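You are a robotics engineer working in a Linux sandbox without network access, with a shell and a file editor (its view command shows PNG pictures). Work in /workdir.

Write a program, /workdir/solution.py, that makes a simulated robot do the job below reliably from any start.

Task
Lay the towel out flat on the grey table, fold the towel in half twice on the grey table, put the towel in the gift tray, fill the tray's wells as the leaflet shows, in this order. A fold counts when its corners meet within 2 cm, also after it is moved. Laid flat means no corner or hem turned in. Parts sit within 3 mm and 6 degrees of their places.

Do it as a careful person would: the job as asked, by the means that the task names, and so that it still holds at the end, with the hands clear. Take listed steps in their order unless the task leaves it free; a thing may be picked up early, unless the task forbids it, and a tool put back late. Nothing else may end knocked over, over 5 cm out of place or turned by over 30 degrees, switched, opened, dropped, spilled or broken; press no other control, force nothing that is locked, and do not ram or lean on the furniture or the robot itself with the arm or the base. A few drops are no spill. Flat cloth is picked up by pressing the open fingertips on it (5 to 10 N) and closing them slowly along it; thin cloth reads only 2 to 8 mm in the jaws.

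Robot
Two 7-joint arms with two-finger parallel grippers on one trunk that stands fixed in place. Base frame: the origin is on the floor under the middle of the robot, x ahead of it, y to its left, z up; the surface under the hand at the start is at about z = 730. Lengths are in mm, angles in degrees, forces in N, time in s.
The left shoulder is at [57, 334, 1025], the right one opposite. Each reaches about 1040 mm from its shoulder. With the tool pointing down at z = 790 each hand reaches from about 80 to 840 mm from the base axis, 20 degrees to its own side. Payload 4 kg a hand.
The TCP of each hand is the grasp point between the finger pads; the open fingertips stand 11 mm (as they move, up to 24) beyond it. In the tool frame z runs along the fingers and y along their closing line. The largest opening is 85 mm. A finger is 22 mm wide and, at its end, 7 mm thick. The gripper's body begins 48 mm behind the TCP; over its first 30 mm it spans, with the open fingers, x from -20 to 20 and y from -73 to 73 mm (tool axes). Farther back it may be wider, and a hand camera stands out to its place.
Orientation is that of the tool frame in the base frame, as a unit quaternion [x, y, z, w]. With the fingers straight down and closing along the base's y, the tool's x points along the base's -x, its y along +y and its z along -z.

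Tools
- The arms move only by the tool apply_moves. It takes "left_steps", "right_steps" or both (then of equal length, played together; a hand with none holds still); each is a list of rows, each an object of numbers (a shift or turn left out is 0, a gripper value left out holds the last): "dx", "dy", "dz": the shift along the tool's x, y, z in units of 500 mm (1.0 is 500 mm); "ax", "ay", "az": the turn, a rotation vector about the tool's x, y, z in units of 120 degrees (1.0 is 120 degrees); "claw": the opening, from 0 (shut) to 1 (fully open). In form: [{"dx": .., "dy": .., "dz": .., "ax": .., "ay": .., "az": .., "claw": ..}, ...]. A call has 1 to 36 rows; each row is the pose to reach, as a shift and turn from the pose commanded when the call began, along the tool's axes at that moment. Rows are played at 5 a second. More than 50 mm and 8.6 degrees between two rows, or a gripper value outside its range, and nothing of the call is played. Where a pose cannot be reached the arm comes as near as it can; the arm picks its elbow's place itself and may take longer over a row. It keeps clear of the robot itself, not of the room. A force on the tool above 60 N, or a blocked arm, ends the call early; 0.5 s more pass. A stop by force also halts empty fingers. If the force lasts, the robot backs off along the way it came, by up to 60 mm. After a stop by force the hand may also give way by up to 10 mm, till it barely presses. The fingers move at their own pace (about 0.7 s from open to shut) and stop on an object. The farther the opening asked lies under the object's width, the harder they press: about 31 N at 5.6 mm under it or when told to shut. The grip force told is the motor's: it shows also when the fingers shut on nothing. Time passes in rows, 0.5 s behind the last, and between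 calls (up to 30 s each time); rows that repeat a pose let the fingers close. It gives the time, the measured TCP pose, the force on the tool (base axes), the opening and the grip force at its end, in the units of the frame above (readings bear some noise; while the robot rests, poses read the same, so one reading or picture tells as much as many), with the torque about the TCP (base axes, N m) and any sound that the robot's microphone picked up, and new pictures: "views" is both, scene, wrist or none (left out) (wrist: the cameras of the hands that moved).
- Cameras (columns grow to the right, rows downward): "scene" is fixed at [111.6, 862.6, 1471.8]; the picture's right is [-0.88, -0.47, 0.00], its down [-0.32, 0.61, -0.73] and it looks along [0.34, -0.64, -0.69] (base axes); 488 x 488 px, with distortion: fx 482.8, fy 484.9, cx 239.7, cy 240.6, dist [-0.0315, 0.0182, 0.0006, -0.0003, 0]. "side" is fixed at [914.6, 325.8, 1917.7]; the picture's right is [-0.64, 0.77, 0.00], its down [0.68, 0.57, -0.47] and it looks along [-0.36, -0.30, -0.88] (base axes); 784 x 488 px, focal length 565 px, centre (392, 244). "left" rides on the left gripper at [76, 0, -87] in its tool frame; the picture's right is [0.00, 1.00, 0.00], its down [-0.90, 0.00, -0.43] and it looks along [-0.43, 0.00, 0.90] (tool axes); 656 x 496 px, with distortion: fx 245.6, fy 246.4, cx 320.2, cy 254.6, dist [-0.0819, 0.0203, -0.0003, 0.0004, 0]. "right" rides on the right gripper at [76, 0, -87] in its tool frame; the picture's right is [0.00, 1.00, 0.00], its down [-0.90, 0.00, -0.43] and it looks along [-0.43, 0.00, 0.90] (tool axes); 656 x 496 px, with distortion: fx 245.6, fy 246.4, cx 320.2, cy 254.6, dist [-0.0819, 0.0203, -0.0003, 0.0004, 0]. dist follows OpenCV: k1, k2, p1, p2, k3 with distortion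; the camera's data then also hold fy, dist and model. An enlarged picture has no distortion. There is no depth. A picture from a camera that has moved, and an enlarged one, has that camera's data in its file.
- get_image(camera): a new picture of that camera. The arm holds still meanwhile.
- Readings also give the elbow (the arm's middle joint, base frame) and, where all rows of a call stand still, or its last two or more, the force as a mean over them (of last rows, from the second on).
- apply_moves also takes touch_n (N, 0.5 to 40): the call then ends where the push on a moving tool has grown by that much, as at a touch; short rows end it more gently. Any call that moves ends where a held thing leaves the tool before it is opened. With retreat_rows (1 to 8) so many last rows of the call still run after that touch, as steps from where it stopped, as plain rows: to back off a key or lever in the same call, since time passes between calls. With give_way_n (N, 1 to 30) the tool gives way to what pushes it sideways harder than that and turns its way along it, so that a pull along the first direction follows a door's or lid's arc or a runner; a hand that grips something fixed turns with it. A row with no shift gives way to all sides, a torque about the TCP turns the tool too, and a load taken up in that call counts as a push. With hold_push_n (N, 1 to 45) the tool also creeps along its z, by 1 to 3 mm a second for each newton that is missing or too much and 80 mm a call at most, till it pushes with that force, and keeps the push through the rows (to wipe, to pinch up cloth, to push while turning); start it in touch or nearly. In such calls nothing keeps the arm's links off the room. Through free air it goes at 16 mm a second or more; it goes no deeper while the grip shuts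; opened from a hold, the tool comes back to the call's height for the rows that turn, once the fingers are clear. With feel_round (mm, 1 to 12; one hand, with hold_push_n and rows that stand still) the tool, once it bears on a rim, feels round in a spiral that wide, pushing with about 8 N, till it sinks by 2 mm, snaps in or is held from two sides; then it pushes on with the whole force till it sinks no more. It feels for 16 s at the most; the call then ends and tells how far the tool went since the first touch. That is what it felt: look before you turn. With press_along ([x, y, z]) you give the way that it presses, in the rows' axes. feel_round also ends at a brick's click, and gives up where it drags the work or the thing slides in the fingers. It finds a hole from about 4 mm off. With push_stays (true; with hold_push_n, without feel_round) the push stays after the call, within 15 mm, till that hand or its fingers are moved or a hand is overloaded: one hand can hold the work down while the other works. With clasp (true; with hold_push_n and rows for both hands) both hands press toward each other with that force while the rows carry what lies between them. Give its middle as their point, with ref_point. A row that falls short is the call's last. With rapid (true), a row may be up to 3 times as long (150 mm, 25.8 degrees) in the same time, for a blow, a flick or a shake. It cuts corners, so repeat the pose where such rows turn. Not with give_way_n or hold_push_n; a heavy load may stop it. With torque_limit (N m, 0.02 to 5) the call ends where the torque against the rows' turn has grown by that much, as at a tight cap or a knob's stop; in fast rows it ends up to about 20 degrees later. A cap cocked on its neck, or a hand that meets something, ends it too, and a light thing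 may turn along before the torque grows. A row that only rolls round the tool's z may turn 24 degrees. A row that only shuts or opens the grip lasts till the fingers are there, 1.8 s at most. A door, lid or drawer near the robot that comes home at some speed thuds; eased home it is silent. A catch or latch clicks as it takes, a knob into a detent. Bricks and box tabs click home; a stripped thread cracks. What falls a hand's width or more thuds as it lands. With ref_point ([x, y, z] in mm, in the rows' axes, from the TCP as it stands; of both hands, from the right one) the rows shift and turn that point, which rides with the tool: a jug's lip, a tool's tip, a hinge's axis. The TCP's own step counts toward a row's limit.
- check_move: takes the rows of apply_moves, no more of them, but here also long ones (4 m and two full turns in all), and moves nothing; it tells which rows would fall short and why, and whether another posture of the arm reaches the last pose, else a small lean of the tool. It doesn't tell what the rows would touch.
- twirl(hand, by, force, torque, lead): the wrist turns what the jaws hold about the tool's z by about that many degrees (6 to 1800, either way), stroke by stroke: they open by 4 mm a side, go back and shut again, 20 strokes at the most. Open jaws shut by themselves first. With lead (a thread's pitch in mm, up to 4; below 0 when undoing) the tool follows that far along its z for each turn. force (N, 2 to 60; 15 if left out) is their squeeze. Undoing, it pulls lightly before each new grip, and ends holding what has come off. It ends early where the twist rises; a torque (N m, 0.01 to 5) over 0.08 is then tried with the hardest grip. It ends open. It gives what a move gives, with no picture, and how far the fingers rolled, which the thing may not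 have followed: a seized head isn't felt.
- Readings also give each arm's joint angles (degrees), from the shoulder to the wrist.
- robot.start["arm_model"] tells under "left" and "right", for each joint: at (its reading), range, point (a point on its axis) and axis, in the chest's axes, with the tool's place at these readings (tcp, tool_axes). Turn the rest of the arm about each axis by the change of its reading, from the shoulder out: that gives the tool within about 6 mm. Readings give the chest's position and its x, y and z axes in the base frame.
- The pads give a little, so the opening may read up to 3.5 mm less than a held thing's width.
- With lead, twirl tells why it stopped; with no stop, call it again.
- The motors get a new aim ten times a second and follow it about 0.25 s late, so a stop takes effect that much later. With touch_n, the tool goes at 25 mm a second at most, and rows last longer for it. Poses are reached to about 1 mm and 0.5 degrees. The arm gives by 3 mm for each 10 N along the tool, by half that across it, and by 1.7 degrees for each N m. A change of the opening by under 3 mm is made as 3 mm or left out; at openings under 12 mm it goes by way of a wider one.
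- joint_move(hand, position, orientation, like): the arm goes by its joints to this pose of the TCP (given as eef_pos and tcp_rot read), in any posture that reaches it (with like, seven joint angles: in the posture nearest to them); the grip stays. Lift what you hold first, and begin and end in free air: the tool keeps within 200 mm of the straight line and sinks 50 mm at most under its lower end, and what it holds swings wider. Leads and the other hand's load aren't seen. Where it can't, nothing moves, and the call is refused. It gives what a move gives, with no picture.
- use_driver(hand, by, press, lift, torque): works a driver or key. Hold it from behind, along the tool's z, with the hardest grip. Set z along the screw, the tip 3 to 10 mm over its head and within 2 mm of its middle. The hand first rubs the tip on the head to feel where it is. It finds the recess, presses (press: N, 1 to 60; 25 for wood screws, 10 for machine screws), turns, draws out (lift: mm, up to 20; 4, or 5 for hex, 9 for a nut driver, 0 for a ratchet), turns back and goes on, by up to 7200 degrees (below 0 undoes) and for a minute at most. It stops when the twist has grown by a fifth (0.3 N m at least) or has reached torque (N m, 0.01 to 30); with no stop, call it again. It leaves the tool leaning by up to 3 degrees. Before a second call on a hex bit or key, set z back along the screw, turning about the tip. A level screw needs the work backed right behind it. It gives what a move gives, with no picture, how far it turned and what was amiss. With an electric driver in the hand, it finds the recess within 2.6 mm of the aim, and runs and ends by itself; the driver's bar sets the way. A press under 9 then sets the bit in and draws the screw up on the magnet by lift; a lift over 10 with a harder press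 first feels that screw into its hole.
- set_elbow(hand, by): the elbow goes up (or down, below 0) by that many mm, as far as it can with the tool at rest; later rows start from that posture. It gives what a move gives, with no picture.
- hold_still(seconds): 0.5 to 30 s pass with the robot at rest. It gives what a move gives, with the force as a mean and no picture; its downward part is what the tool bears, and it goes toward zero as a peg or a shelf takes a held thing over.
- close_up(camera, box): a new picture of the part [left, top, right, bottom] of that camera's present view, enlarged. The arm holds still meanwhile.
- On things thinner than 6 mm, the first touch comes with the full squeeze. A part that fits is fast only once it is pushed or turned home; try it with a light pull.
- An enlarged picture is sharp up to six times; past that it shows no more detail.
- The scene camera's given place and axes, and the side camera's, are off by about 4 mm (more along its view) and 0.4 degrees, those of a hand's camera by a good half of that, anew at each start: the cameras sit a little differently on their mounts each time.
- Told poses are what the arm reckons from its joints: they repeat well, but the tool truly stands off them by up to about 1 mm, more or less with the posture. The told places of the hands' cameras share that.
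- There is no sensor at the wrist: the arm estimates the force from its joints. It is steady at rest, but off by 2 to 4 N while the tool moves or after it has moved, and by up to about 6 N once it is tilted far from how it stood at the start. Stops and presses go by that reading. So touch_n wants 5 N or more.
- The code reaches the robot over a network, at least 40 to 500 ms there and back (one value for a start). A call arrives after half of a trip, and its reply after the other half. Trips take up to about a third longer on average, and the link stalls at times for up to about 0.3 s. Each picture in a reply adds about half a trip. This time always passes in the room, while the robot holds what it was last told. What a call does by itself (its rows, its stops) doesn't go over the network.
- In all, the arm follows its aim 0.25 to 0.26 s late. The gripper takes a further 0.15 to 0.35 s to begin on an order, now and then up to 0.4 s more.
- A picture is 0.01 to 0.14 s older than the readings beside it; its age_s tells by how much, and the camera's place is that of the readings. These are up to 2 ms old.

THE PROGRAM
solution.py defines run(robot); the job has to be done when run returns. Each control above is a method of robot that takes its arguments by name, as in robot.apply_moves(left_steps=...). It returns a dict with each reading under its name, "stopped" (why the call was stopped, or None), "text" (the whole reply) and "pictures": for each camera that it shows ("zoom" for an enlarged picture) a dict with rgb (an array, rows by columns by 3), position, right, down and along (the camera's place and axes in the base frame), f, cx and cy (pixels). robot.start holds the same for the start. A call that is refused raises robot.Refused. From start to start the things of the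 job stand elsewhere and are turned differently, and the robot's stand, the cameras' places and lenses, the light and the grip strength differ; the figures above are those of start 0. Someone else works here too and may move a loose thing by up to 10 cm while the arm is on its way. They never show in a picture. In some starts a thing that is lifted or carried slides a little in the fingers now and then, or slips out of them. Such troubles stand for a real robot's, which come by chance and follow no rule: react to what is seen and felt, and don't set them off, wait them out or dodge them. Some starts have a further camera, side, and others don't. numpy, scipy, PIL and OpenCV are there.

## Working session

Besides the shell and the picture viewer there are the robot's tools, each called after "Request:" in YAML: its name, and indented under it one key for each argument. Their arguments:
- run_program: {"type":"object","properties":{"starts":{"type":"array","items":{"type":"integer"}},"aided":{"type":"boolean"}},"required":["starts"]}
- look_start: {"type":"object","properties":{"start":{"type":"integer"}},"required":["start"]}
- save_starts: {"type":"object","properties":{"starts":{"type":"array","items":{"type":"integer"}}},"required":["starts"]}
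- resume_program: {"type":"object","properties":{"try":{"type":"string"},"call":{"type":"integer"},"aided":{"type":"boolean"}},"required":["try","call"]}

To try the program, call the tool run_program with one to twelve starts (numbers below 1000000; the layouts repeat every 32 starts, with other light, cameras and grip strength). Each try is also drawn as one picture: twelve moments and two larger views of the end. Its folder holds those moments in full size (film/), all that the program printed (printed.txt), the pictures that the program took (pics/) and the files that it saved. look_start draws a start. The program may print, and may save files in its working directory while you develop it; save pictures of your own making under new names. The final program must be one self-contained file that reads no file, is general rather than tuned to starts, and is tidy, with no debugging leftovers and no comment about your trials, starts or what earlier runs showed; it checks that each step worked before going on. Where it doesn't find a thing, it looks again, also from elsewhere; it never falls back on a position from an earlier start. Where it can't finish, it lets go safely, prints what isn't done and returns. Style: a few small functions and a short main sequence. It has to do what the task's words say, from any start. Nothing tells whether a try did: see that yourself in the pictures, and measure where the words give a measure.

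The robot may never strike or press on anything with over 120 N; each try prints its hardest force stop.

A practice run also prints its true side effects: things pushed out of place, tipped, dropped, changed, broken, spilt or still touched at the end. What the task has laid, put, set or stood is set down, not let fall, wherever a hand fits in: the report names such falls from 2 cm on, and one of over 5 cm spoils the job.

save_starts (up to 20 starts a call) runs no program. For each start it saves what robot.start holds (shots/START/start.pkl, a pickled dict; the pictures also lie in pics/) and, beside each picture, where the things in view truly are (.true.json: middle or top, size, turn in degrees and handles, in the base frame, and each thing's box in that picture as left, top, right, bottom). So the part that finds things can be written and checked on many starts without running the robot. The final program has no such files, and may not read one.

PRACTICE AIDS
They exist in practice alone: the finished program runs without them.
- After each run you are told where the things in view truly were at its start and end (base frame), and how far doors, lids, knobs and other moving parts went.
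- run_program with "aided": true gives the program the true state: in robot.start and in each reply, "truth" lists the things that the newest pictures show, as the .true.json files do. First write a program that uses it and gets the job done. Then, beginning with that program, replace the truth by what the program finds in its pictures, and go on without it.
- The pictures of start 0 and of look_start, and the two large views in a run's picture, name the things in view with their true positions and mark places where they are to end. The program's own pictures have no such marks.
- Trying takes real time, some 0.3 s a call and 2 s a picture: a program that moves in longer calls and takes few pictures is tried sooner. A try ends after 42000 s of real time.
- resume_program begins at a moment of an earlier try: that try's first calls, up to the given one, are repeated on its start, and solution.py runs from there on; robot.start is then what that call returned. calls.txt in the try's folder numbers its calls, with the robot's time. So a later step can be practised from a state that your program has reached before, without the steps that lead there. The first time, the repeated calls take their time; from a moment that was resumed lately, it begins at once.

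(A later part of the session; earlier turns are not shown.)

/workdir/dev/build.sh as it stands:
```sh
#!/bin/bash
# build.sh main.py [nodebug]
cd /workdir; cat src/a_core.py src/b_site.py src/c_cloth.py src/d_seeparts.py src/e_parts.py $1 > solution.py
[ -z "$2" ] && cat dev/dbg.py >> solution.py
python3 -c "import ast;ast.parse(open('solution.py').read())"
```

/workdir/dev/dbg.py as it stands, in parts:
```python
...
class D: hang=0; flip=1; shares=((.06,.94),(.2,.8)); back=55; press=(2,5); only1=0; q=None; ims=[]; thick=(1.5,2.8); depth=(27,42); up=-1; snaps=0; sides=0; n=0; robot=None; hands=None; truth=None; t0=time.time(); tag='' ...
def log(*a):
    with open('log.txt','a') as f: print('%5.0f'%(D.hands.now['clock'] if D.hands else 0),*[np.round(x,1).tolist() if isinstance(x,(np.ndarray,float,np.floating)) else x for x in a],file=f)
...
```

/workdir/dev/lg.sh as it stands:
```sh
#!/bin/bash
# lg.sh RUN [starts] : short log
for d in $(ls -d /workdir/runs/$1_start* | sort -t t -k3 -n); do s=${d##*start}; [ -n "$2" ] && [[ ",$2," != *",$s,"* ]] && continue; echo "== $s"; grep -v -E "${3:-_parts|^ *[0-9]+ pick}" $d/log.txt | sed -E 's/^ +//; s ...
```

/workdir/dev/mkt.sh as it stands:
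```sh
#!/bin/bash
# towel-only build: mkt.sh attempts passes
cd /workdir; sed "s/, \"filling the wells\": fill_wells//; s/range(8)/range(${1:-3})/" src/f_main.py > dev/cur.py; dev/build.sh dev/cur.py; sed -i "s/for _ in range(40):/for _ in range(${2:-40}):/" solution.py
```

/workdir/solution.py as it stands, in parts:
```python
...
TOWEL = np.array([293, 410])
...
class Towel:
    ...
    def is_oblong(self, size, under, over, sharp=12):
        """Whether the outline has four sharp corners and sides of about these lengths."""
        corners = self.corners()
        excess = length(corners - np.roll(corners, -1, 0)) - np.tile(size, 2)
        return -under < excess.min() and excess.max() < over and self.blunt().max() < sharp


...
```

```bash
cd /workdir; dev/lg.sh 127; dev/lg.sh 132; cat dev/s5.py; ls dev/*.py | tr '\n' ' '
```

```text
== 34
236 C 0 423,357,4 427,352,3 431,55,1 426,62,3 w 85.2 85.2
246 C jog 418,351,4 425,348,2 430,53,1 427,56,4 w 14.7 26.7
256 views #11 [212,300,209,300] open 0.51 -7,3 3,-3 skew [3.7,2.3] true 3.0
256 [[423.70001220703125,52.29999923706055],[635.7000122070312,54.79999923706055],[628.2000122070312,354.70001220703125],[419.0,352.5]]
270 pinch l(619,99) w 8.1 r(438,97) w 5.1
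270 C pinched 421,349,3 427,347,2 433,97,3 430,96,9 w 8.1 5.1
274 C over 422,352,4 428,349,2 428,305,16 424,304,22 w 8.1 5.1
278 C off 423,354,4 429,351,2 429,332,24 423,345,21 w 48.3 48.0
301 C swept 422,354,5 428,350,2 427,345,15 422,353,13 w 74.4 3.6
309 C crimp 423,351,4 429,348,2 427,340,8 422,352,11 w 39.9 3.6
309 -3,4 2,-8 -2,3 4,0 max 13
309 END real 144
== 34
236 C 0 423,357,4 427,352,3 431,55,1 426,62,3 w 85.2 85.2
247 views #6 [210,300,209,305] open 0.51 -4,5 5,-7 true 6.0
251 short s03 0 [7.5,6.0] true 1,7,3 6,0,1
254 short s04 3 [0.0,1.0] true 0,1,4 3,6,3
276 views #18 [213,300,209,303] open 0.51 -4,5 5,-4 true 4.5
280 short s07 0 [4.5,4.5] true 2,5,5 7,1,1
282 short s08 3 [0.0,1.0] true 0,1,4 3,6,2
305 views #30 [213,300,209,303] open 0.51 -5,5 4,-4 true 4.5
308 short s11 0 [4.0,4.0] true 2,4,4 6,0,1
311 short s12 3 [0.5,1.0] true 0,1,4 4,6,3
325 pinch l(620,100) w 4.5 r(438,96) w 8.4
330 C over 424,347,5 427,343,3 430,306,13 432,306,22 w 3.9 3.6
334 C off 423,347,4 427,343,2 430,330,21 427,343,19 w 48.0 48.9
357 C swept 422,346,4 426,341,2 425,345,12 424,351,15 w 74.7 2.7
366 fold2 True
366 C crimp 423,344,4 427,340,2 425,342,9 424,355,11 w 39.9 2.7
368 s13 0.28 [214,149,210,156] blunt 4 open 0.27 -1,10 0,-3 -2,-1 2,-5 max 17
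370 short s14 3 [12.0,11.0] true 4,2,11 4,15,9 2,13,4 6,17,2
370 True #62
375 tray [525.1,-124.6,0.1] match 1.56 contrast 1.00
378 s15 0.28 [216,148,210,155] blunt 4 open 0.27 -1,10 0,-3 -2,-1 2,-5 max 17
392 pinch l(620,275) w 7.2 r(437,259) w 9.6
414 tray [525.1,-124.6,0.1] match 1.18 contrast 1.00
416 s16 0.26 [205,157,208,140] blunt 16 open 0.25 -1,0 -4,-10 0,2 6,6 max 19
421 short s17 3 [16.0,13.5] true 0,4,15 -1,14,15 1,2,10 7,-1,9
421 in tray True [[142.4,210.9],[114.2,84.1]]
421 C tray 422,-38,10 428,-34,9 418,-50,15 421,-40,15 w 85.2 84.9
421 -1,0 -4,-10 0,2 6,6 max 19
421 END real 334
def run(robot):
    h=Hands(robot); site=site_of(*SITE); D.folding=1; D.ims=[]; state('0')
    for xy,way,up,o,hi in TODO:
        rub(h,np.array(xy,float),way,up,o,hi); state('jog %s %s'%(up,hi))
    snap('end',(*xy,735),250)
dev/base.py dev/cn.py dev/cn2.py dev/cn3.py dev/cur.py dev/dbg.py dev/e1.py dev/e2.py dev/e3.py dev/e4.py dev/e5.py dev/fl.py dev/hm.py dev/hm2.py dev/hm3.py dev/kin.py dev/mont.py dev/rc.py dev/rows.py dev/s1.py dev/s2.py dev/s3.py dev/s4.py dev/s5.py dev/s6.py dev/s7.py dev/s8.py dev/se.py dev/shear.py dev/sk.py dev/sk2.py dev/sk3.py dev/sol.py dev/summ.py dev/summ2.py dev/t1.py dev/t2.py dev/t3.py dev/t4.py dev/t5.py dev/t6.py dev/t7.py dev/t8.py dev/t9.py dev/tm.py dev/v1.py dev/v2.py dev/v2m.py dev/w1.py dev/x1.py dev/x10.py dev/x11.py dev/x12.py dev/x13.py dev/x14.py dev/x15.py dev/x16.py dev/x17.py dev/x2.py dev/x3.py dev/x4.py dev/x5.py dev/x6.py dev/x7.py dev/x8.py dev/x9.py dev/xh.py dev/y1.py dev/y10.py dev/y2.py dev/y3.py dev/y4.py dev/y5.py dev/y6.py dev/y7.py dev/y8.py dev/y9.py dev/yh.py dev/z1.py dev/z10.py dev/z11.py dev/z12.py dev/z13.py dev/z14.py dev/z2.py dev/z3.py dev/z4.py dev/z5.py dev/z6.py dev/z7.py dev/z8.py dev/z8b.py dev/z9.py dev/zh.py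 dev/zp.py 
```

```bash
cd /workdir; cat >> dev/dbg.py <<'E'
_ip=is_packet
def is_packet(h,t,z):
    r=_ip(h,t,z); log('  packet',r,'#%d'%D.robot.calls); return r or (D.force and t.is_oblong(TOWEL[::-1]/2,20,30,25))
D.force=0
E
dev/mkt.sh 1 16; echo "D.force=1" >> solution.py
```

```text
(no output)
```

Request:
run_program:
  starts: [64,65,67,69,71,73,75,77,78,81,83,87]
  aided: true

```text
start 64: the program ran to its end; ended at 408 s after 213 calls; force stops 0; side effects: none; picture: runs/135_start64/film.png
truly, at the start (base frame, mm): towel middle [500.0, 28.0, 753.0], its own corners [[529.0, 143.0, 732.0], [468.0, 47.0, 731.0], [390.0, -45.0, 741.0], [596.0, 47.0, 731.0]], 20% lying open; grey table top [615.0, 55.0, 730.0], turned -90.0 degrees; gift tray top [475.0, -249.0, 735.0], turned -90.0 degrees; cedar block middle [533.0, 384.0, 752.0], turned -123.0 degrees; cedar block middle [598.0, 389.0, 752.0], turned 35.0 degrees; soap bar middle [672.0, 325.0, 752.0], turned 90.0 degrees; teal mending spool middle [537.0, 472.0, 753.0], turned 121.0 degrees; yellow mending spool middle [374.0, 297.0, 753.0], turned -55.0 degrees; cream mending spool middle [383.0, 491.0, 753.0], turned 59.0 degrees; gift tray leaflet middle [790.0, -116.0, 863.0], turned -92.0 degrees; gift tray middle [475.0, -275.0, 745.0], turned -90.0 degrees
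truly, at the end (base frame, mm): towel middle [462.0, -260.0, 740.0], its own corners [[371.0, -179.0, 740.0], [373.0, -179.0, 738.0], [358.0, -205.0, 746.0], [362.0, -192.0, 745.0]], 26% lying open; grey table top [615.0, 55.0, 730.0], turned -90.0 degrees; gift tray top [475.0, -249.0, 735.0], turned -90.0 degrees; cedar block middle [710.0, 453.0, 752.0], turned -119.0 degrees; cedar block middle [619.0, 452.0, 752.0], turned 48.0 degrees; soap bar middle [725.0, 318.0, 752.0], turned 90.0 degrees; teal mending spool middle [537.0, 472.0, 753.0], turned 121.0 degrees; yellow mending spool middle [455.0, 453.0, 753.0], turned -32.0 degrees; cream mending spool middle [383.0, 491.0, 753.0], turned 59.0 degrees; gift tray middle [475.0, -275.0, 745.0], turned -90.0 degrees; hand wheel middle [350.0, -560.0, 761.0], turned 90.0 degrees; stretcher middle [530.0, -532.0, 747.0], turned 0.0 degrees
Done: the folded towel is in the gift tray and the six wells are filled.

start 65: the program ran to its end; ended at 420 s after 222 calls; force stops 0; side effects: none; picture: runs/135_start65/film.png
truly, at the start (base frame, mm): towel middle [557.0, -58.0, 751.0], its own corners [[573.0, 53.0, 731.0], [525.0, -92.0, 731.0], [456.0, -161.0, 741.0], [654.0, -21.0, 731.0]], 20% lying open; grey table top [615.0, -45.0, 730.0], turned -90.0 degrees; gift tray top [475.0, -349.0, 735.0], turned -90.0 degrees; cedar block middle [347.0, 434.0, 752.0], turned 171.0 degrees; cedar block middle [622.0, 221.0, 752.0], turned 43.0 degrees; soap bar middle [709.0, 178.0, 752.0], turned -76.0 degrees; teal mending spool middle [532.0, 305.0, 753.0], turned -134.0 degrees; yellow mending spool middle [347.0, 288.0, 753.0], turned -57.0 degrees; cream mending spool middle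 [633.0, 308.0, 753.0], turned 132.0 degrees; gift tray middle [475.0, -375.0, 745.0], turned -90.0 degrees; gift tray leaflet middle [774.0, -143.0, 863.0], turned -79.0 degrees
truly, at the end (base frame, mm): towel middle [467.0, -362.0, 741.0], its own corners [[368.0, -292.0, 736.0], [385.0, -282.0, 737.0], [364.0, -305.0, 741.0], [363.0, -293.0, 737.0]], 25% lying open; grey table top [615.0, -45.0, 730.0], turned -90.0 degrees; gift tray top [475.0, -349.0, 735.0], turned -90.0 degrees; cedar block middle [347.0, 434.0, 752.0], turned 171.0 degrees; cedar block middle [725.0, 264.0, 752.0], turned 47.0 degrees; soap bar middle [709.0, 178.0, 752.0], turned -76.0 degrees; teal mending spool middle [529.0, 354.0, 753.0], turned -128.0 degrees; yellow mending spool middle [349.0, 355.0, 753.0], turned -44.0 degrees; cream mending spool middle [634.0, 354.0, 753.0], turned 136.0 degrees; gift tray middle [475.0, -375.0, 745.0], turned -90.0 degrees; hand wheel middle [350.0, -660.0, 761.0], turned 90.0 degrees; stretcher middle [530.0, -632.0, 747.0], turned 0.0 degrees
Done: the folded towel is in the gift tray and the six wells are filled.

start 67: the program ran to its end; ended at 393 s after 216 calls; force stops 0; side effects: none; picture: runs/135_start67/film.png
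truly, at the start (base frame, mm): towel middle [675.0, 52.0, 756.0], its own corners [[648.0, 166.0, 736.0], [631.0, 41.0, 731.0], [614.0, -52.0, 731.0], [761.0, 129.0, 733.0]], 22% lying open; grey table top [715.0, 55.0, 730.0], turned -90.0 degrees; gift tray top [575.0, -249.0, 735.0], turned -90.0 degrees; cedar block middle [554.0, 425.0, 752.0], turned 3.0 degrees; cedar block middle [486.0, 315.0, 752.0], turned 121.0 degrees; soap bar middle [625.0, 477.0, 752.0], turned -93.0 degrees; teal mending spool middle [434.0, 370.0, 753.0], turned 70.0 degrees; yellow mending spool middle [624.0, 384.0, 753.0], turned -119.0 degrees; cream mending spool middle [789.0, 290.0, 753.0], turned 73.0 degrees; gift tray middle [575.0, -275.0, 745.0], turned -90.0 degrees; gift tray leaflet middle [894.0, -218.0, 863.0], turned -80.0 degrees
truly, at the end (base frame, mm): towel middle [569.0, 199.0, 734.0], its own corners [[481.0, 273.0, 732.0], [483.0, 269.0, 731.0], [482.0, 284.0, 741.0], [489.0, 285.0, 741.0]], 28% lying open; grey table top [715.0, 55.0, 730.0], turned -90.0 degrees; gift tray top [575.0, -249.0, 735.0], turned -90.0 degrees; cedar block middle [528.0, 457.0, 752.0], turned 7.0 degrees; cedar block middle [483.0, 516.0, 752.0], turned 147.0 degrees; soap bar middle [625.0, 477.0, 752.0], turned -93.0 degrees; teal mending spool middle [437.0, 457.0, 753.0], turned 83.0 degrees; yellow mending spool middle [708.0, 457.0, 753.0], turned -113.0 degrees; cream mending spool middle [558.0, 517.0, 753.0], turned 97.0 degrees; gift tray middle [575.0, -275.0, 745.0], turned -90.0 degrees; stretcher middle [630.0, -532.0, 747.0], turned 0.0 degrees; gift tray leaflet middle [894.0, -218.0, 863.0], turned -80.0 degrees; hand wheel middle [450.0, -560.0, 761.0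], turned 90.0 degrees; loom beam middle [624.0, -590.0, 743.0], turned -90.0 degrees
Not done: folding and packing the towel (the towel would not lie flat, fold evenly and stay so in the tray).

start 69: the program ran to its end; ended at 562 s after 224 calls; force stops 0; side effects: none; picture: runs/135_start69/film.png
truly, at the start (base frame, mm): towel middle [459.0, 95.0, 753.0], its own corners [[422.0, 207.0, 736.0], [425.0, 84.0, 731.0], [418.0, -11.0, 732.0], [524.0, 160.0, 731.0]], 20% lying open; grey table top [615.0, 55.0, 730.0], turned -90.0 degrees; gift tray top [475.0, -249.0, 735.0], turned -90.0 degrees; cedar block middle [469.0, 332.0, 752.0], turned 77.0 degrees; cedar block middle [436.0, 454.0, 752.0], turned 10.0 degrees; soap bar middle [614.0, 397.0, 752.0], turned -32.0 degrees; teal mending spool middle [359.0, 399.0, 753.0], turned 163.0 degrees; yellow mending spool middle [526.0, 377.0, 753.0], turned -126.0 degrees; cream mending spool middle [524.0, 494.0, 753.0], turned -127.0 degrees; gift tray middle [475.0, -275.0, 745.0], turned -90.0 degrees; gift tray leaflet middle [794.0, -121.0, 863.0], turned -87.0 degrees; stretcher middle [530.0, -532.0, 747.0], turned 0.0 degrees
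truly, at the end (base frame, mm): towel middle [462.0, -264.0, 740.0], its own corners [[368.0, -186.0, 737.0], [375.0, -188.0, 736.0], [363.0, -200.0, 741.0], [362.0, -186.0, 744.0]], 26% lying open; grey table top [615.0, 55.0, 730.0], turned -90.0 degrees; gift tray top [475.0, -249.0, 735.0], turned -90.0 degrees; cedar block middle [682.0, 455.0, 752.0], turned 89.0 degrees; cedar block middle [436.0, 454.0, 752.0], turned 10.0 degrees; soap bar middle [728.0, 379.0, 752.0], turned -36.0 degrees; teal mending spool middle [352.0, 455.0, 753.0], turned 173.0 degrees; yellow mending spool middle [607.0, 485.0, 753.0], turned -116.0 degrees; cream mending spool middle [524.0, 494.0, 753.0], turned -127.0 degrees; gift tray middle [475.0, -275.0, 745.0], turned -90.0 degrees; hand wheel middle [350.0, -560.0, 761.0], turned 90.0 degrees; stretcher middle [530.0, -532.0, 747.0], turned 0.0 degrees
Done: the folded towel is in the gift tray and the six wells are filled.

start 71: the program ran to its end; ended at 391 s after 196 calls; force stops 0; side effects: none; picture: runs/135_start71/film.png
truly, at the start (base frame, mm): towel middle [401.0, -10.0, 754.0], its own corners [[383.0, 138.0, 737.0], [355.0, -2.0, 731.0], [338.0, -135.0, 731.0], [471.0, 42.0, 731.0]], 26% lying open; grey table top [565.0, 5.0, 730.0], turned -90.0 degrees; gift tray top [425.0, -299.0, 735.0], turned -90.0 degrees; cedar block middle [508.0, 276.0, 752.0], turned 174.0 degrees; cedar block middle [402.0, 386.0, 752.0], turned -40.0 degrees; soap bar middle [583.0, 326.0, 752.0], turned 18.0 degrees; teal mending spool middle [409.0, 446.0, 753.0], turned -84.0 degrees; yellow mending spool middle [298.0, 214.0, 753.0], turned -134.0 degrees; cream mending spool middle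 [409.0, 300.0, 753.0], turned -83.0 degrees; gift tray leaflet middle [734.0, -154.0, 863.0], turned -99.0 degrees; gift tray middle [425.0, -325.0, 745.0], turned -90.0 degrees
truly, at the end (base frame, mm): towel middle [417.0, -310.0, 740.0], its own corners [[320.0, -234.0, 737.0], [322.0, -234.0, 736.0], [315.0, -257.0, 748.0], [319.0, -243.0, 747.0]], 26% lying open; grey table top [565.0, 5.0, 730.0], turned -90.0 degrees; gift tray top [425.0, -299.0, 735.0], turned -90.0 degrees; cedar block middle [570.0, 408.0, 752.0], turned -171.0 degrees; cedar block middle [402.0, 386.0, 752.0], turned -40.0 degrees; soap bar middle [674.0, 316.0, 752.0], turned 17.0 degrees; teal mending spool middle [409.0, 446.0, 753.0], turned -84.0 degrees; yellow mending spool middle [329.0, 467.0, 753.0], turned -81.0 degrees; cream mending spool middle [479.0, 408.0, 753.0], turned -67.0 degrees; gift tray middle [425.0, -325.0, 745.0], turned -90.0 degrees; hand wheel middle [300.0, -610.0, 761.0], turned 90.0 degrees; stretcher middle [480.0, -582.0, 747.0], turned 0.0 degrees; gift tray leaflet middle [734.0, -154.0, 863.0], turned -99.0 degrees
Done: the folded towel is in the gift tray and the six wells are filled.

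start 73: the program ran to its end; ended at 464 s after 221 calls; force stops 0; side effects: none; picture: runs/135_start73/film.png
truly, at the start (base frame, mm): towel middle [440.0, -19.0, 756.0], its own corners [[423.0, 93.0, 740.0], [387.0, -10.0, 731.0], [370.0, -110.0, 735.0], [486.0, 64.0, 731.0]], 20% lying open; grey table top [515.0, -95.0, 730.0], turned -90.0 degrees; gift tray top [375.0, -399.0, 735.0], turned -90.0 degrees; cedar block middle [297.0, 160.0, 752.0], turned 97.0 degrees; cedar block middle [598.0, 228.0, 752.0], turned 114.0 degrees; soap bar middle [374.0, 186.0, 752.0], turned 32.0 degrees; teal mending spool middle [365.0, 252.0, 753.0], turned 62.0 degrees; yellow mending spool middle [266.0, 329.0, 753.0], turned 153.0 degrees; cream mending spool middle [408.0, 354.0, 753.0], turned -137.0 degrees; gift tray leaflet middle [677.0, -360.0, 863.0], turned -100.0 degrees; gift tray middle [375.0, -425.0, 745.0], turned -90.0 degrees
truly, at the end (base frame, mm): towel middle [365.0, -407.0, 740.0], its own corners [[270.0, -340.0, 737.0], [274.0, -335.0, 736.0], [268.0, -338.0, 746.0], [271.0, -323.0, 744.0]], 26% lying open; grey table top [515.0, -95.0, 730.0], turned -90.0 degrees; gift tray top [375.0, -399.0, 735.0], turned -90.0 degrees; cedar block middle [566.0, 306.0, 752.0], turned 129.0 degrees; cedar block middle [626.0, 231.0, 752.0], turned 115.0 degrees; soap bar middle [626.0, 143.0, 752.0], turned 39.0 degrees; teal mending spool middle [477.0, 307.0, 753.0], turned 73.0 degrees; yellow mending spool middle [266.0, 329.0, 753.0], turned 153.0 degrees; cream mending spool middle [408.0, 354.0, 753.0], turned -137.0 degrees; gift tray middle [375.0, -425.0, 745.0], turned -90.0 degrees; hand wheel middle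 [250.0, -710.0, 761.0], turned 90.0 degrees; stretcher middle [430.0, -682.0, 747.0], turned 0.0 degrees; gift tray leaflet middle [677.0, -360.0, 863.0], turned -100.0 degrees
Done: the folded towel is in the gift tray and the six wells are filled.

start 75: the program ran to its end; ended at 390 s after 207 calls; force stops 0; side effects: none; picture: runs/135_start75/film.png
truly, at the start (base frame, mm): towel middle [471.0, 316.0, 756.0], its own corners [[419.0, 425.0, 735.0], [435.0, 302.0, 731.0], [428.0, 191.0, 733.0], [506.0, 394.0, 736.0]], 20% lying open; grey table top [565.0, 305.0, 730.0], turned -90.0 degrees; gift tray top [425.0, 1.0, 735.0], turned -90.0 degrees; cedar block middle [458.0, 727.0, 752.0], turned -41.0 degrees; cedar block middle [310.0, 525.0, 752.0], turned -30.0 degrees; soap bar middle [491.0, 544.0, 752.0], turned -54.0 degrees; teal mending spool middle [300.0, 594.0, 753.0], turned 26.0 degrees; yellow mending spool middle [681.0, 698.0, 753.0], turned -70.0 degrees; cream mending spool middle [394.0, 652.0, 753.0], turned 168.0 degrees; gift tray middle [425.0, -25.0, 745.0], turned -90.0 degrees; gift tray leaflet middle [707.0, 217.0, 863.0], turned -86.0 degrees; stretcher middle [480.0, -282.0, 747.0], turned 0.0 degrees; hand wheel middle [300.0, -310.0, 761.0], turned 90.0 degrees
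truly, at the end (base frame, mm): towel middle [417.0, 429.0, 735.0], its own corners [[330.0, 519.0, 747.0], [333.0, 498.0, 750.0], [334.0, 510.0, 731.0], [331.0, 510.0, 732.0]], 26% lying open; grey table top [565.0, 305.0, 730.0], turned -90.0 degrees; gift tray top [426.0, -1.0, 735.0], turned -90.0 degrees; cedar block middle [458.0, 727.0, 752.0], turned -41.0 degrees; cedar block middle [540.0, 710.0, 752.0], turned -28.0 degrees; soap bar middle [676.0, 544.0, 752.0], turned -61.0 degrees; teal mending spool middle [286.0, 710.0, 753.0], turned 37.0 degrees; yellow mending spool middle [681.0, 698.0, 753.0], turned -70.0 degrees; cream mending spool middle [376.0, 710.0, 753.0], turned 174.0 degrees; gift tray middle [425.0, -27.0, 745.0], turned -90.0 degrees; stretcher middle [480.0, -282.0, 747.0], turned 0.0 degrees; hand wheel middle [300.0, -310.0, 761.0], turned 90.0 degrees; gift tray leaflet middle [707.0, 217.0, 863.0], turned -86.0 degrees; loom beam middle [474.0, -340.0, 743.0], turned -90.0 degrees
Not done: folding and packing the towel (the towel would not lie flat, fold evenly and stay so in the tray).

start 77: the program ran to its end; ended at 447 s after 208 calls; force stops 0; side effects: none; picture: runs/135_start77/film.png
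truly, at the start (base frame, mm): towel middle [483.0, 255.0, 751.0], its own corners [[458.0, 400.0, 737.0], [442.0, 258.0, 731.0], [387.0, 205.0, 746.0], [590.0, 279.0, 731.0]], 21% lying open; grey table top [615.0, 255.0, 730.0], turned -90.0 degrees; gift tray top [475.0, -49.0, 735.0], turned -90.0 degrees; cedar block middle [486.0, 574.0, 752.0], turned 124.0 degrees; cedar block middle [622.0, 587.0, 752.0], turned -91.0 degrees; soap bar middle [407.0, 624.0, 752.0], turned -73.0 degrees; teal mending spool middle [609.0, 651.0, 753.0], turned -40.0 degrees; yellow mending spool middle [314.0, 564.0, 753.0], turned 159.0 degrees; cream mending spool middle [543.0, 491.0, 753.0], turned 48.0 degrees; gift tray middle [475.0, -75.0, 745.0], turned -90.0 degrees
truly, at the end (base frame, mm): towel middle [475.0, 317.0, 733.0], its own corners [[326.0, 500.0, 731.0], [332.0, 137.0, 733.0], [597.0, 126.0, 731.0], [588.0, 502.0, 736.0]], 84% lying open; grey table top [615.0, 255.0, 730.0], turned -90.0 degrees; gift tray top [475.0, -49.0, 735.0], turned -90.0 degrees; cedar block middle [441.0, 699.0, 752.0], turned 137.0 degrees; cedar block middle [725.0, 535.0, 752.0], turned -99.0 degrees; soap bar middle [407.0, 624.0, 752.0], turned -73.0 degrees; teal mending spool middle [609.0, 651.0, 753.0], turned -40.0 degrees; yellow mending spool middle [336.0, 669.0, 753.0], turned 167.0 degrees; cream mending spool middle [515.0, 654.0, 753.0], turned 64.0 degrees; gift tray leaflet middle [796.0, 69.0, 863.0], turned -93.0 degrees
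Not done: folding and packing the towel (the towel would not lie flat, fold evenly and stay so in the tray).

start 78: the program ran to its end; ended at 419 s after 215 calls; force stops 0; side effects: none; picture: runs/135_start78/film.png
truly, at the start (base frame, mm): towel middle [522.0, 40.0, 750.0], its own corners [[515.0, 161.0, 731.0], [514.0, -2.0, 731.0], [435.0, -61.0, 734.0], [563.0, 76.0, 731.0]], 19% lying open; grey table top [615.0, -45.0, 730.0], turned -90.0 degrees; gift tray top [475.0, -349.0, 735.0], turned -90.0 degrees; cedar block middle [706.0, 160.0, 752.0], turned 22.0 degrees; cedar block middle [349.0, 199.0, 752.0], turned -108.0 degrees; soap bar middle [429.0, 313.0, 752.0], turned -23.0 degrees; teal mending spool middle [632.0, 250.0, 753.0], turned 109.0 degrees; yellow mending spool middle [516.0, 292.0, 753.0], turned 95.0 degrees; cream mending spool middle [338.0, 391.0, 753.0], turned -68.0 degrees; gift tray leaflet middle [768.0, -198.0, 863.0], turned -100.0 degrees; gift tray middle [475.0, -375.0, 745.0], turned -90.0 degrees; stretcher middle [530.0, -632.0, 747.0], turned 0.0 degrees
truly, at the end (base frame, mm): towel middle [464.0, -355.0, 740.0], its own corners [[368.0, -289.0, 739.0], [370.0, -285.0, 736.0], [364.0, -287.0, 744.0], [369.0, -277.0, 744.0]], 25% lying open; grey table top [615.0, -45.0, 730.0], turned -90.0 degrees; gift tray top [475.0, -349.0, 735.0], turned -90.0 degrees; cedar block middle [706.0, 160.0, 752.0], turned 22.0 degrees; cedar block middle [426.0, 399.0, 752.0], turned -73.0 degrees; soap bar middle [592.0, 383.0, 752.0], turned -14.0 degrees; teal mending spool middle [728.0, 251.0, 753.0], turned 107.0 degrees; yellow mending spool middle [517.0, 356.0, 753.0], turned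 103.0 degrees; cream mending spool middle [338.0, 391.0, 753.0], turned -68.0 degrees; gift tray middle [475.0, -375.0, 745.0], turned -90.0 degrees; hand wheel middle [350.0, -660.0, 761.0], turned 90.0 degrees; stretcher middle [530.0, -632.0, 747.0], turned 0.0 degrees; gift tray leaflet middle [768.0, -198.0, 863.0], turned -100.0 degrees
Done: the folded towel is in the gift tray and the six wells are filled.

start 81: the program ran to its end; ended at 510 s after 235 calls; force stops 0; side effects: none; picture: runs/135_start81/film.png
truly, at the start (base frame, mm): towel middle [421.0, -228.0, 754.0], its own corners [[349.0, -118.0, 741.0], [432.0, -259.0, 731.0], [356.0, -314.0, 736.0], [504.0, -179.0, 731.0]], 22% lying open; grey table top [565.0, -295.0, 730.0], turned -90.0 degrees; gift tray top [425.0, -599.0, 735.0], turned -90.0 degrees; cedar block middle [420.0, 82.0, 752.0], turned -85.0 degrees; cedar block middle [448.0, -58.0, 752.0], turned -79.0 degrees; soap bar middle [592.0, 45.0, 752.0], turned 70.0 degrees; teal mending spool middle [289.0, 107.0, 753.0], turned -164.0 degrees; yellow mending spool middle [480.0, 19.0, 753.0], turned 154.0 degrees; cream mending spool middle [301.0, -147.0, 753.0], turned -139.0 degrees; gift tray middle [425.0, -625.0, 745.0], turned -90.0 degrees; gift tray leaflet middle [733.0, -495.0, 863.0], turned -91.0 degrees; stretcher middle [480.0, -882.0, 747.0], turned 0.0 degrees; hand wheel middle [300.0, -910.0, 761.0], turned 90.0 degrees
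truly, at the end (base frame, mm): towel middle [408.0, -601.0, 740.0], its own corners [[319.0, -526.0, 743.0], [317.0, -524.0, 742.0], [312.0, -527.0, 738.0], [311.0, -530.0, 736.0]], 25% lying open; grey table top [565.0, -295.0, 730.0], turned -90.0 degrees; gift tray top [424.0, -592.0, 735.0], turned -90.0 degrees; cedar block middle [433.0, 129.0, 752.0], turned -78.0 degrees; cedar block middle [669.0, 8.0, 744.0], turned -100.0 degrees; soap bar middle [598.0, 113.0, 752.0], turned 77.0 degrees; teal mending spool middle [289.0, 107.0, 753.0], turned -164.0 degrees; yellow mending spool middle [508.0, 112.0, 753.0], turned 164.0 degrees; cream mending spool middle [358.0, 158.0, 753.0], turned -102.0 degrees; gift tray middle [424.0, -618.0, 745.0], turned -90.0 degrees; hand wheel middle [300.0, -910.0, 761.0], turned 90.0 degrees; stretcher middle [480.0, -882.0, 747.0], turned 0.0 degrees; gift tray leaflet middle [733.0, -495.0, 863.0], turned -91.0 degrees
Done: the folded towel is in the gift tray and the six wells are filled.

start 83: the program ran to its end; ended at 472 s after 218 calls; force stops 0; side effects: none; picture: runs/135_start83/film.png
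truly, at the start (base frame, mm): towel middle [655.0, 48.0, 754.0], its own corners [[632.0, 175.0, 731.0], [611.0, 33.0, 731.0], [566.0, -81.0, 736.0], [753.0, 91.0, 749.0]], 21% lying open; grey table top [715.0, 55.0, 730.0], turned -90.0 degrees; gift tray top [575.0, -249.0, 735.0], turned -90.0 degrees; cedar block middle [525.0, 372.0, 752.0], turned -154.0 degrees; cedar block middle [676.0, 504.0, 752.0], turned -70.0 degrees; soap bar middle [816.0, 382.0, 752.0], turned -81.0 degrees; teal mending spool middle [702.0, 414.0, 753.0], turned 175.0 degrees; yellow mending spool middle [493.0, 306.0, 753.0], turned -145.0 degrees; cream mending spool middle [536.0, 515.0, 753.0], turned -84.0 degrees; gift tray middle [575.0, -275.0, 745.0], turned -90.0 degrees
truly, at the end (base frame, mm): towel middle [579.0, 155.0, 735.0], its own corners [[490.0, 231.0, 734.0], [491.0, 230.0, 732.0], [482.0, 230.0, 739.0], [483.0, 239.0, 737.0]], 27% lying open; grey table top [715.0, 55.0, 730.0], turned -90.0 degrees; gift tray top [575.0, -249.0, 735.0], turned -90.0 degrees; cedar block middle [604.0, 455.0, 752.0], turned -146.0 degrees; cedar block middle [676.0, 504.0, 752.0], turned -70.0 degrees; soap bar middle [816.0, 382.0, 752.0], turned -81.0 degrees; teal mending spool middle [739.0, 455.0, 753.0], turned 178.0 degrees; yellow mending spool middle [469.0, 456.0, 753.0], turned -125.0 degrees; cream mending spool middle [536.0, 515.0, 753.0], turned -84.0 degrees; gift tray middle [575.0, -275.0, 745.0], turned -90.0 degrees; stretcher middle [630.0, -532.0, 747.0], turned 0.0 degrees; hand wheel middle [450.0, -560.0, 761.0], turned 90.0 degrees; gift tray leaflet middle [883.0, -94.0, 863.0], turned -77.0 degrees; loom beam middle [624.0, -590.0, 743.0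], turned -90.0 degrees
Not done: folding and packing the towel (the towel would not lie flat, fold evenly and stay so in the tray).

start 87: the program ran to its end; ended at 539 s after 249 calls; force stops 0; side effects: none; picture: runs/135_start87/film.png
truly, at the start (base frame, mm): towel middle [392.0, -114.0, 751.0], its own corners [[381.0, -12.0, 731.0], [357.0, -121.0, 731.0], [330.0, -241.0, 735.0], [421.0, -87.0, 731.0]], 20% lying open; grey table top [565.0, -195.0, 730.0], turned -90.0 degrees; gift tray top [425.0, -499.0, 735.0], turned -90.0 degrees; cedar block middle [351.0, 117.0, 752.0], turned 35.0 degrees; cedar block middle [354.0, 203.0, 752.0], turned 96.0 degrees; soap bar middle [464.0, 166.0, 752.0], turned 60.0 degrees; teal mending spool middle [618.0, 206.0, 753.0], turned -159.0 degrees; yellow mending spool middle [697.0, 110.0, 753.0], turned -80.0 degrees; cream mending spool middle [602.0, -36.0, 753.0], turned 102.0 degrees; gift tray leaflet middle [720.0, -466.0, 863.0], turned -87.0 degrees; gift tray middle [425.0, -525.0, 745.0], turned -90.0 degrees; stretcher middle [480.0, -782.0, 747.0], turned 0.0 degrees; loom beam middle [474.0, -840.0, 743.0], turned -90.0 degrees; hand wheel middle [300.0, -810.0, 761.0], turned 90.0 degrees
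truly, at the end (base frame, mm): towel middle [423.0, -507.0, 741.0], its own corners [[334.0, -437.0, 743.0], [339.0, -414.0, 743.0], [321.0, -437.0, 736.0], [359.0, -408.0, 737.0]], 26% lying open; grey table top [565.0, -195.0, 730.0], turned -90.0 degrees; gift tray top [424.0, -501.0, 735.0], turned -90.0 degrees; cedar block middle [436.0, 242.0, 752.0], turned 58.0 degrees; cedar block middle [354.0, 203.0, 752.0], turned 96.0 degrees; soap bar middle [511.0, 212.0, 752.0], turned 68.0 degrees; teal mending spool middle [618.0, 206.0, 753.0], turned -159.0 degrees; yellow mending spool middle [697.0, 110.0, 753.0], turned -80.0 degrees; cream mending spool middle [676.0, 17.0, 753.0], turned 109.0 degrees; gift tray middle [424.0, -527.0, 745.0], turned -90.0 degrees; gift tray leaflet middle [720.0, -466.0, 863.0], turned -87.0 degrees; hand wheel middle [300.0, -810.0, 761.0], turned 90.0 degrees; stretcher middle [480.0, -782.0, 747.0], turned 0.0 degrees
Done: the folded towel is in the gift tray and the six wells are filled.
```

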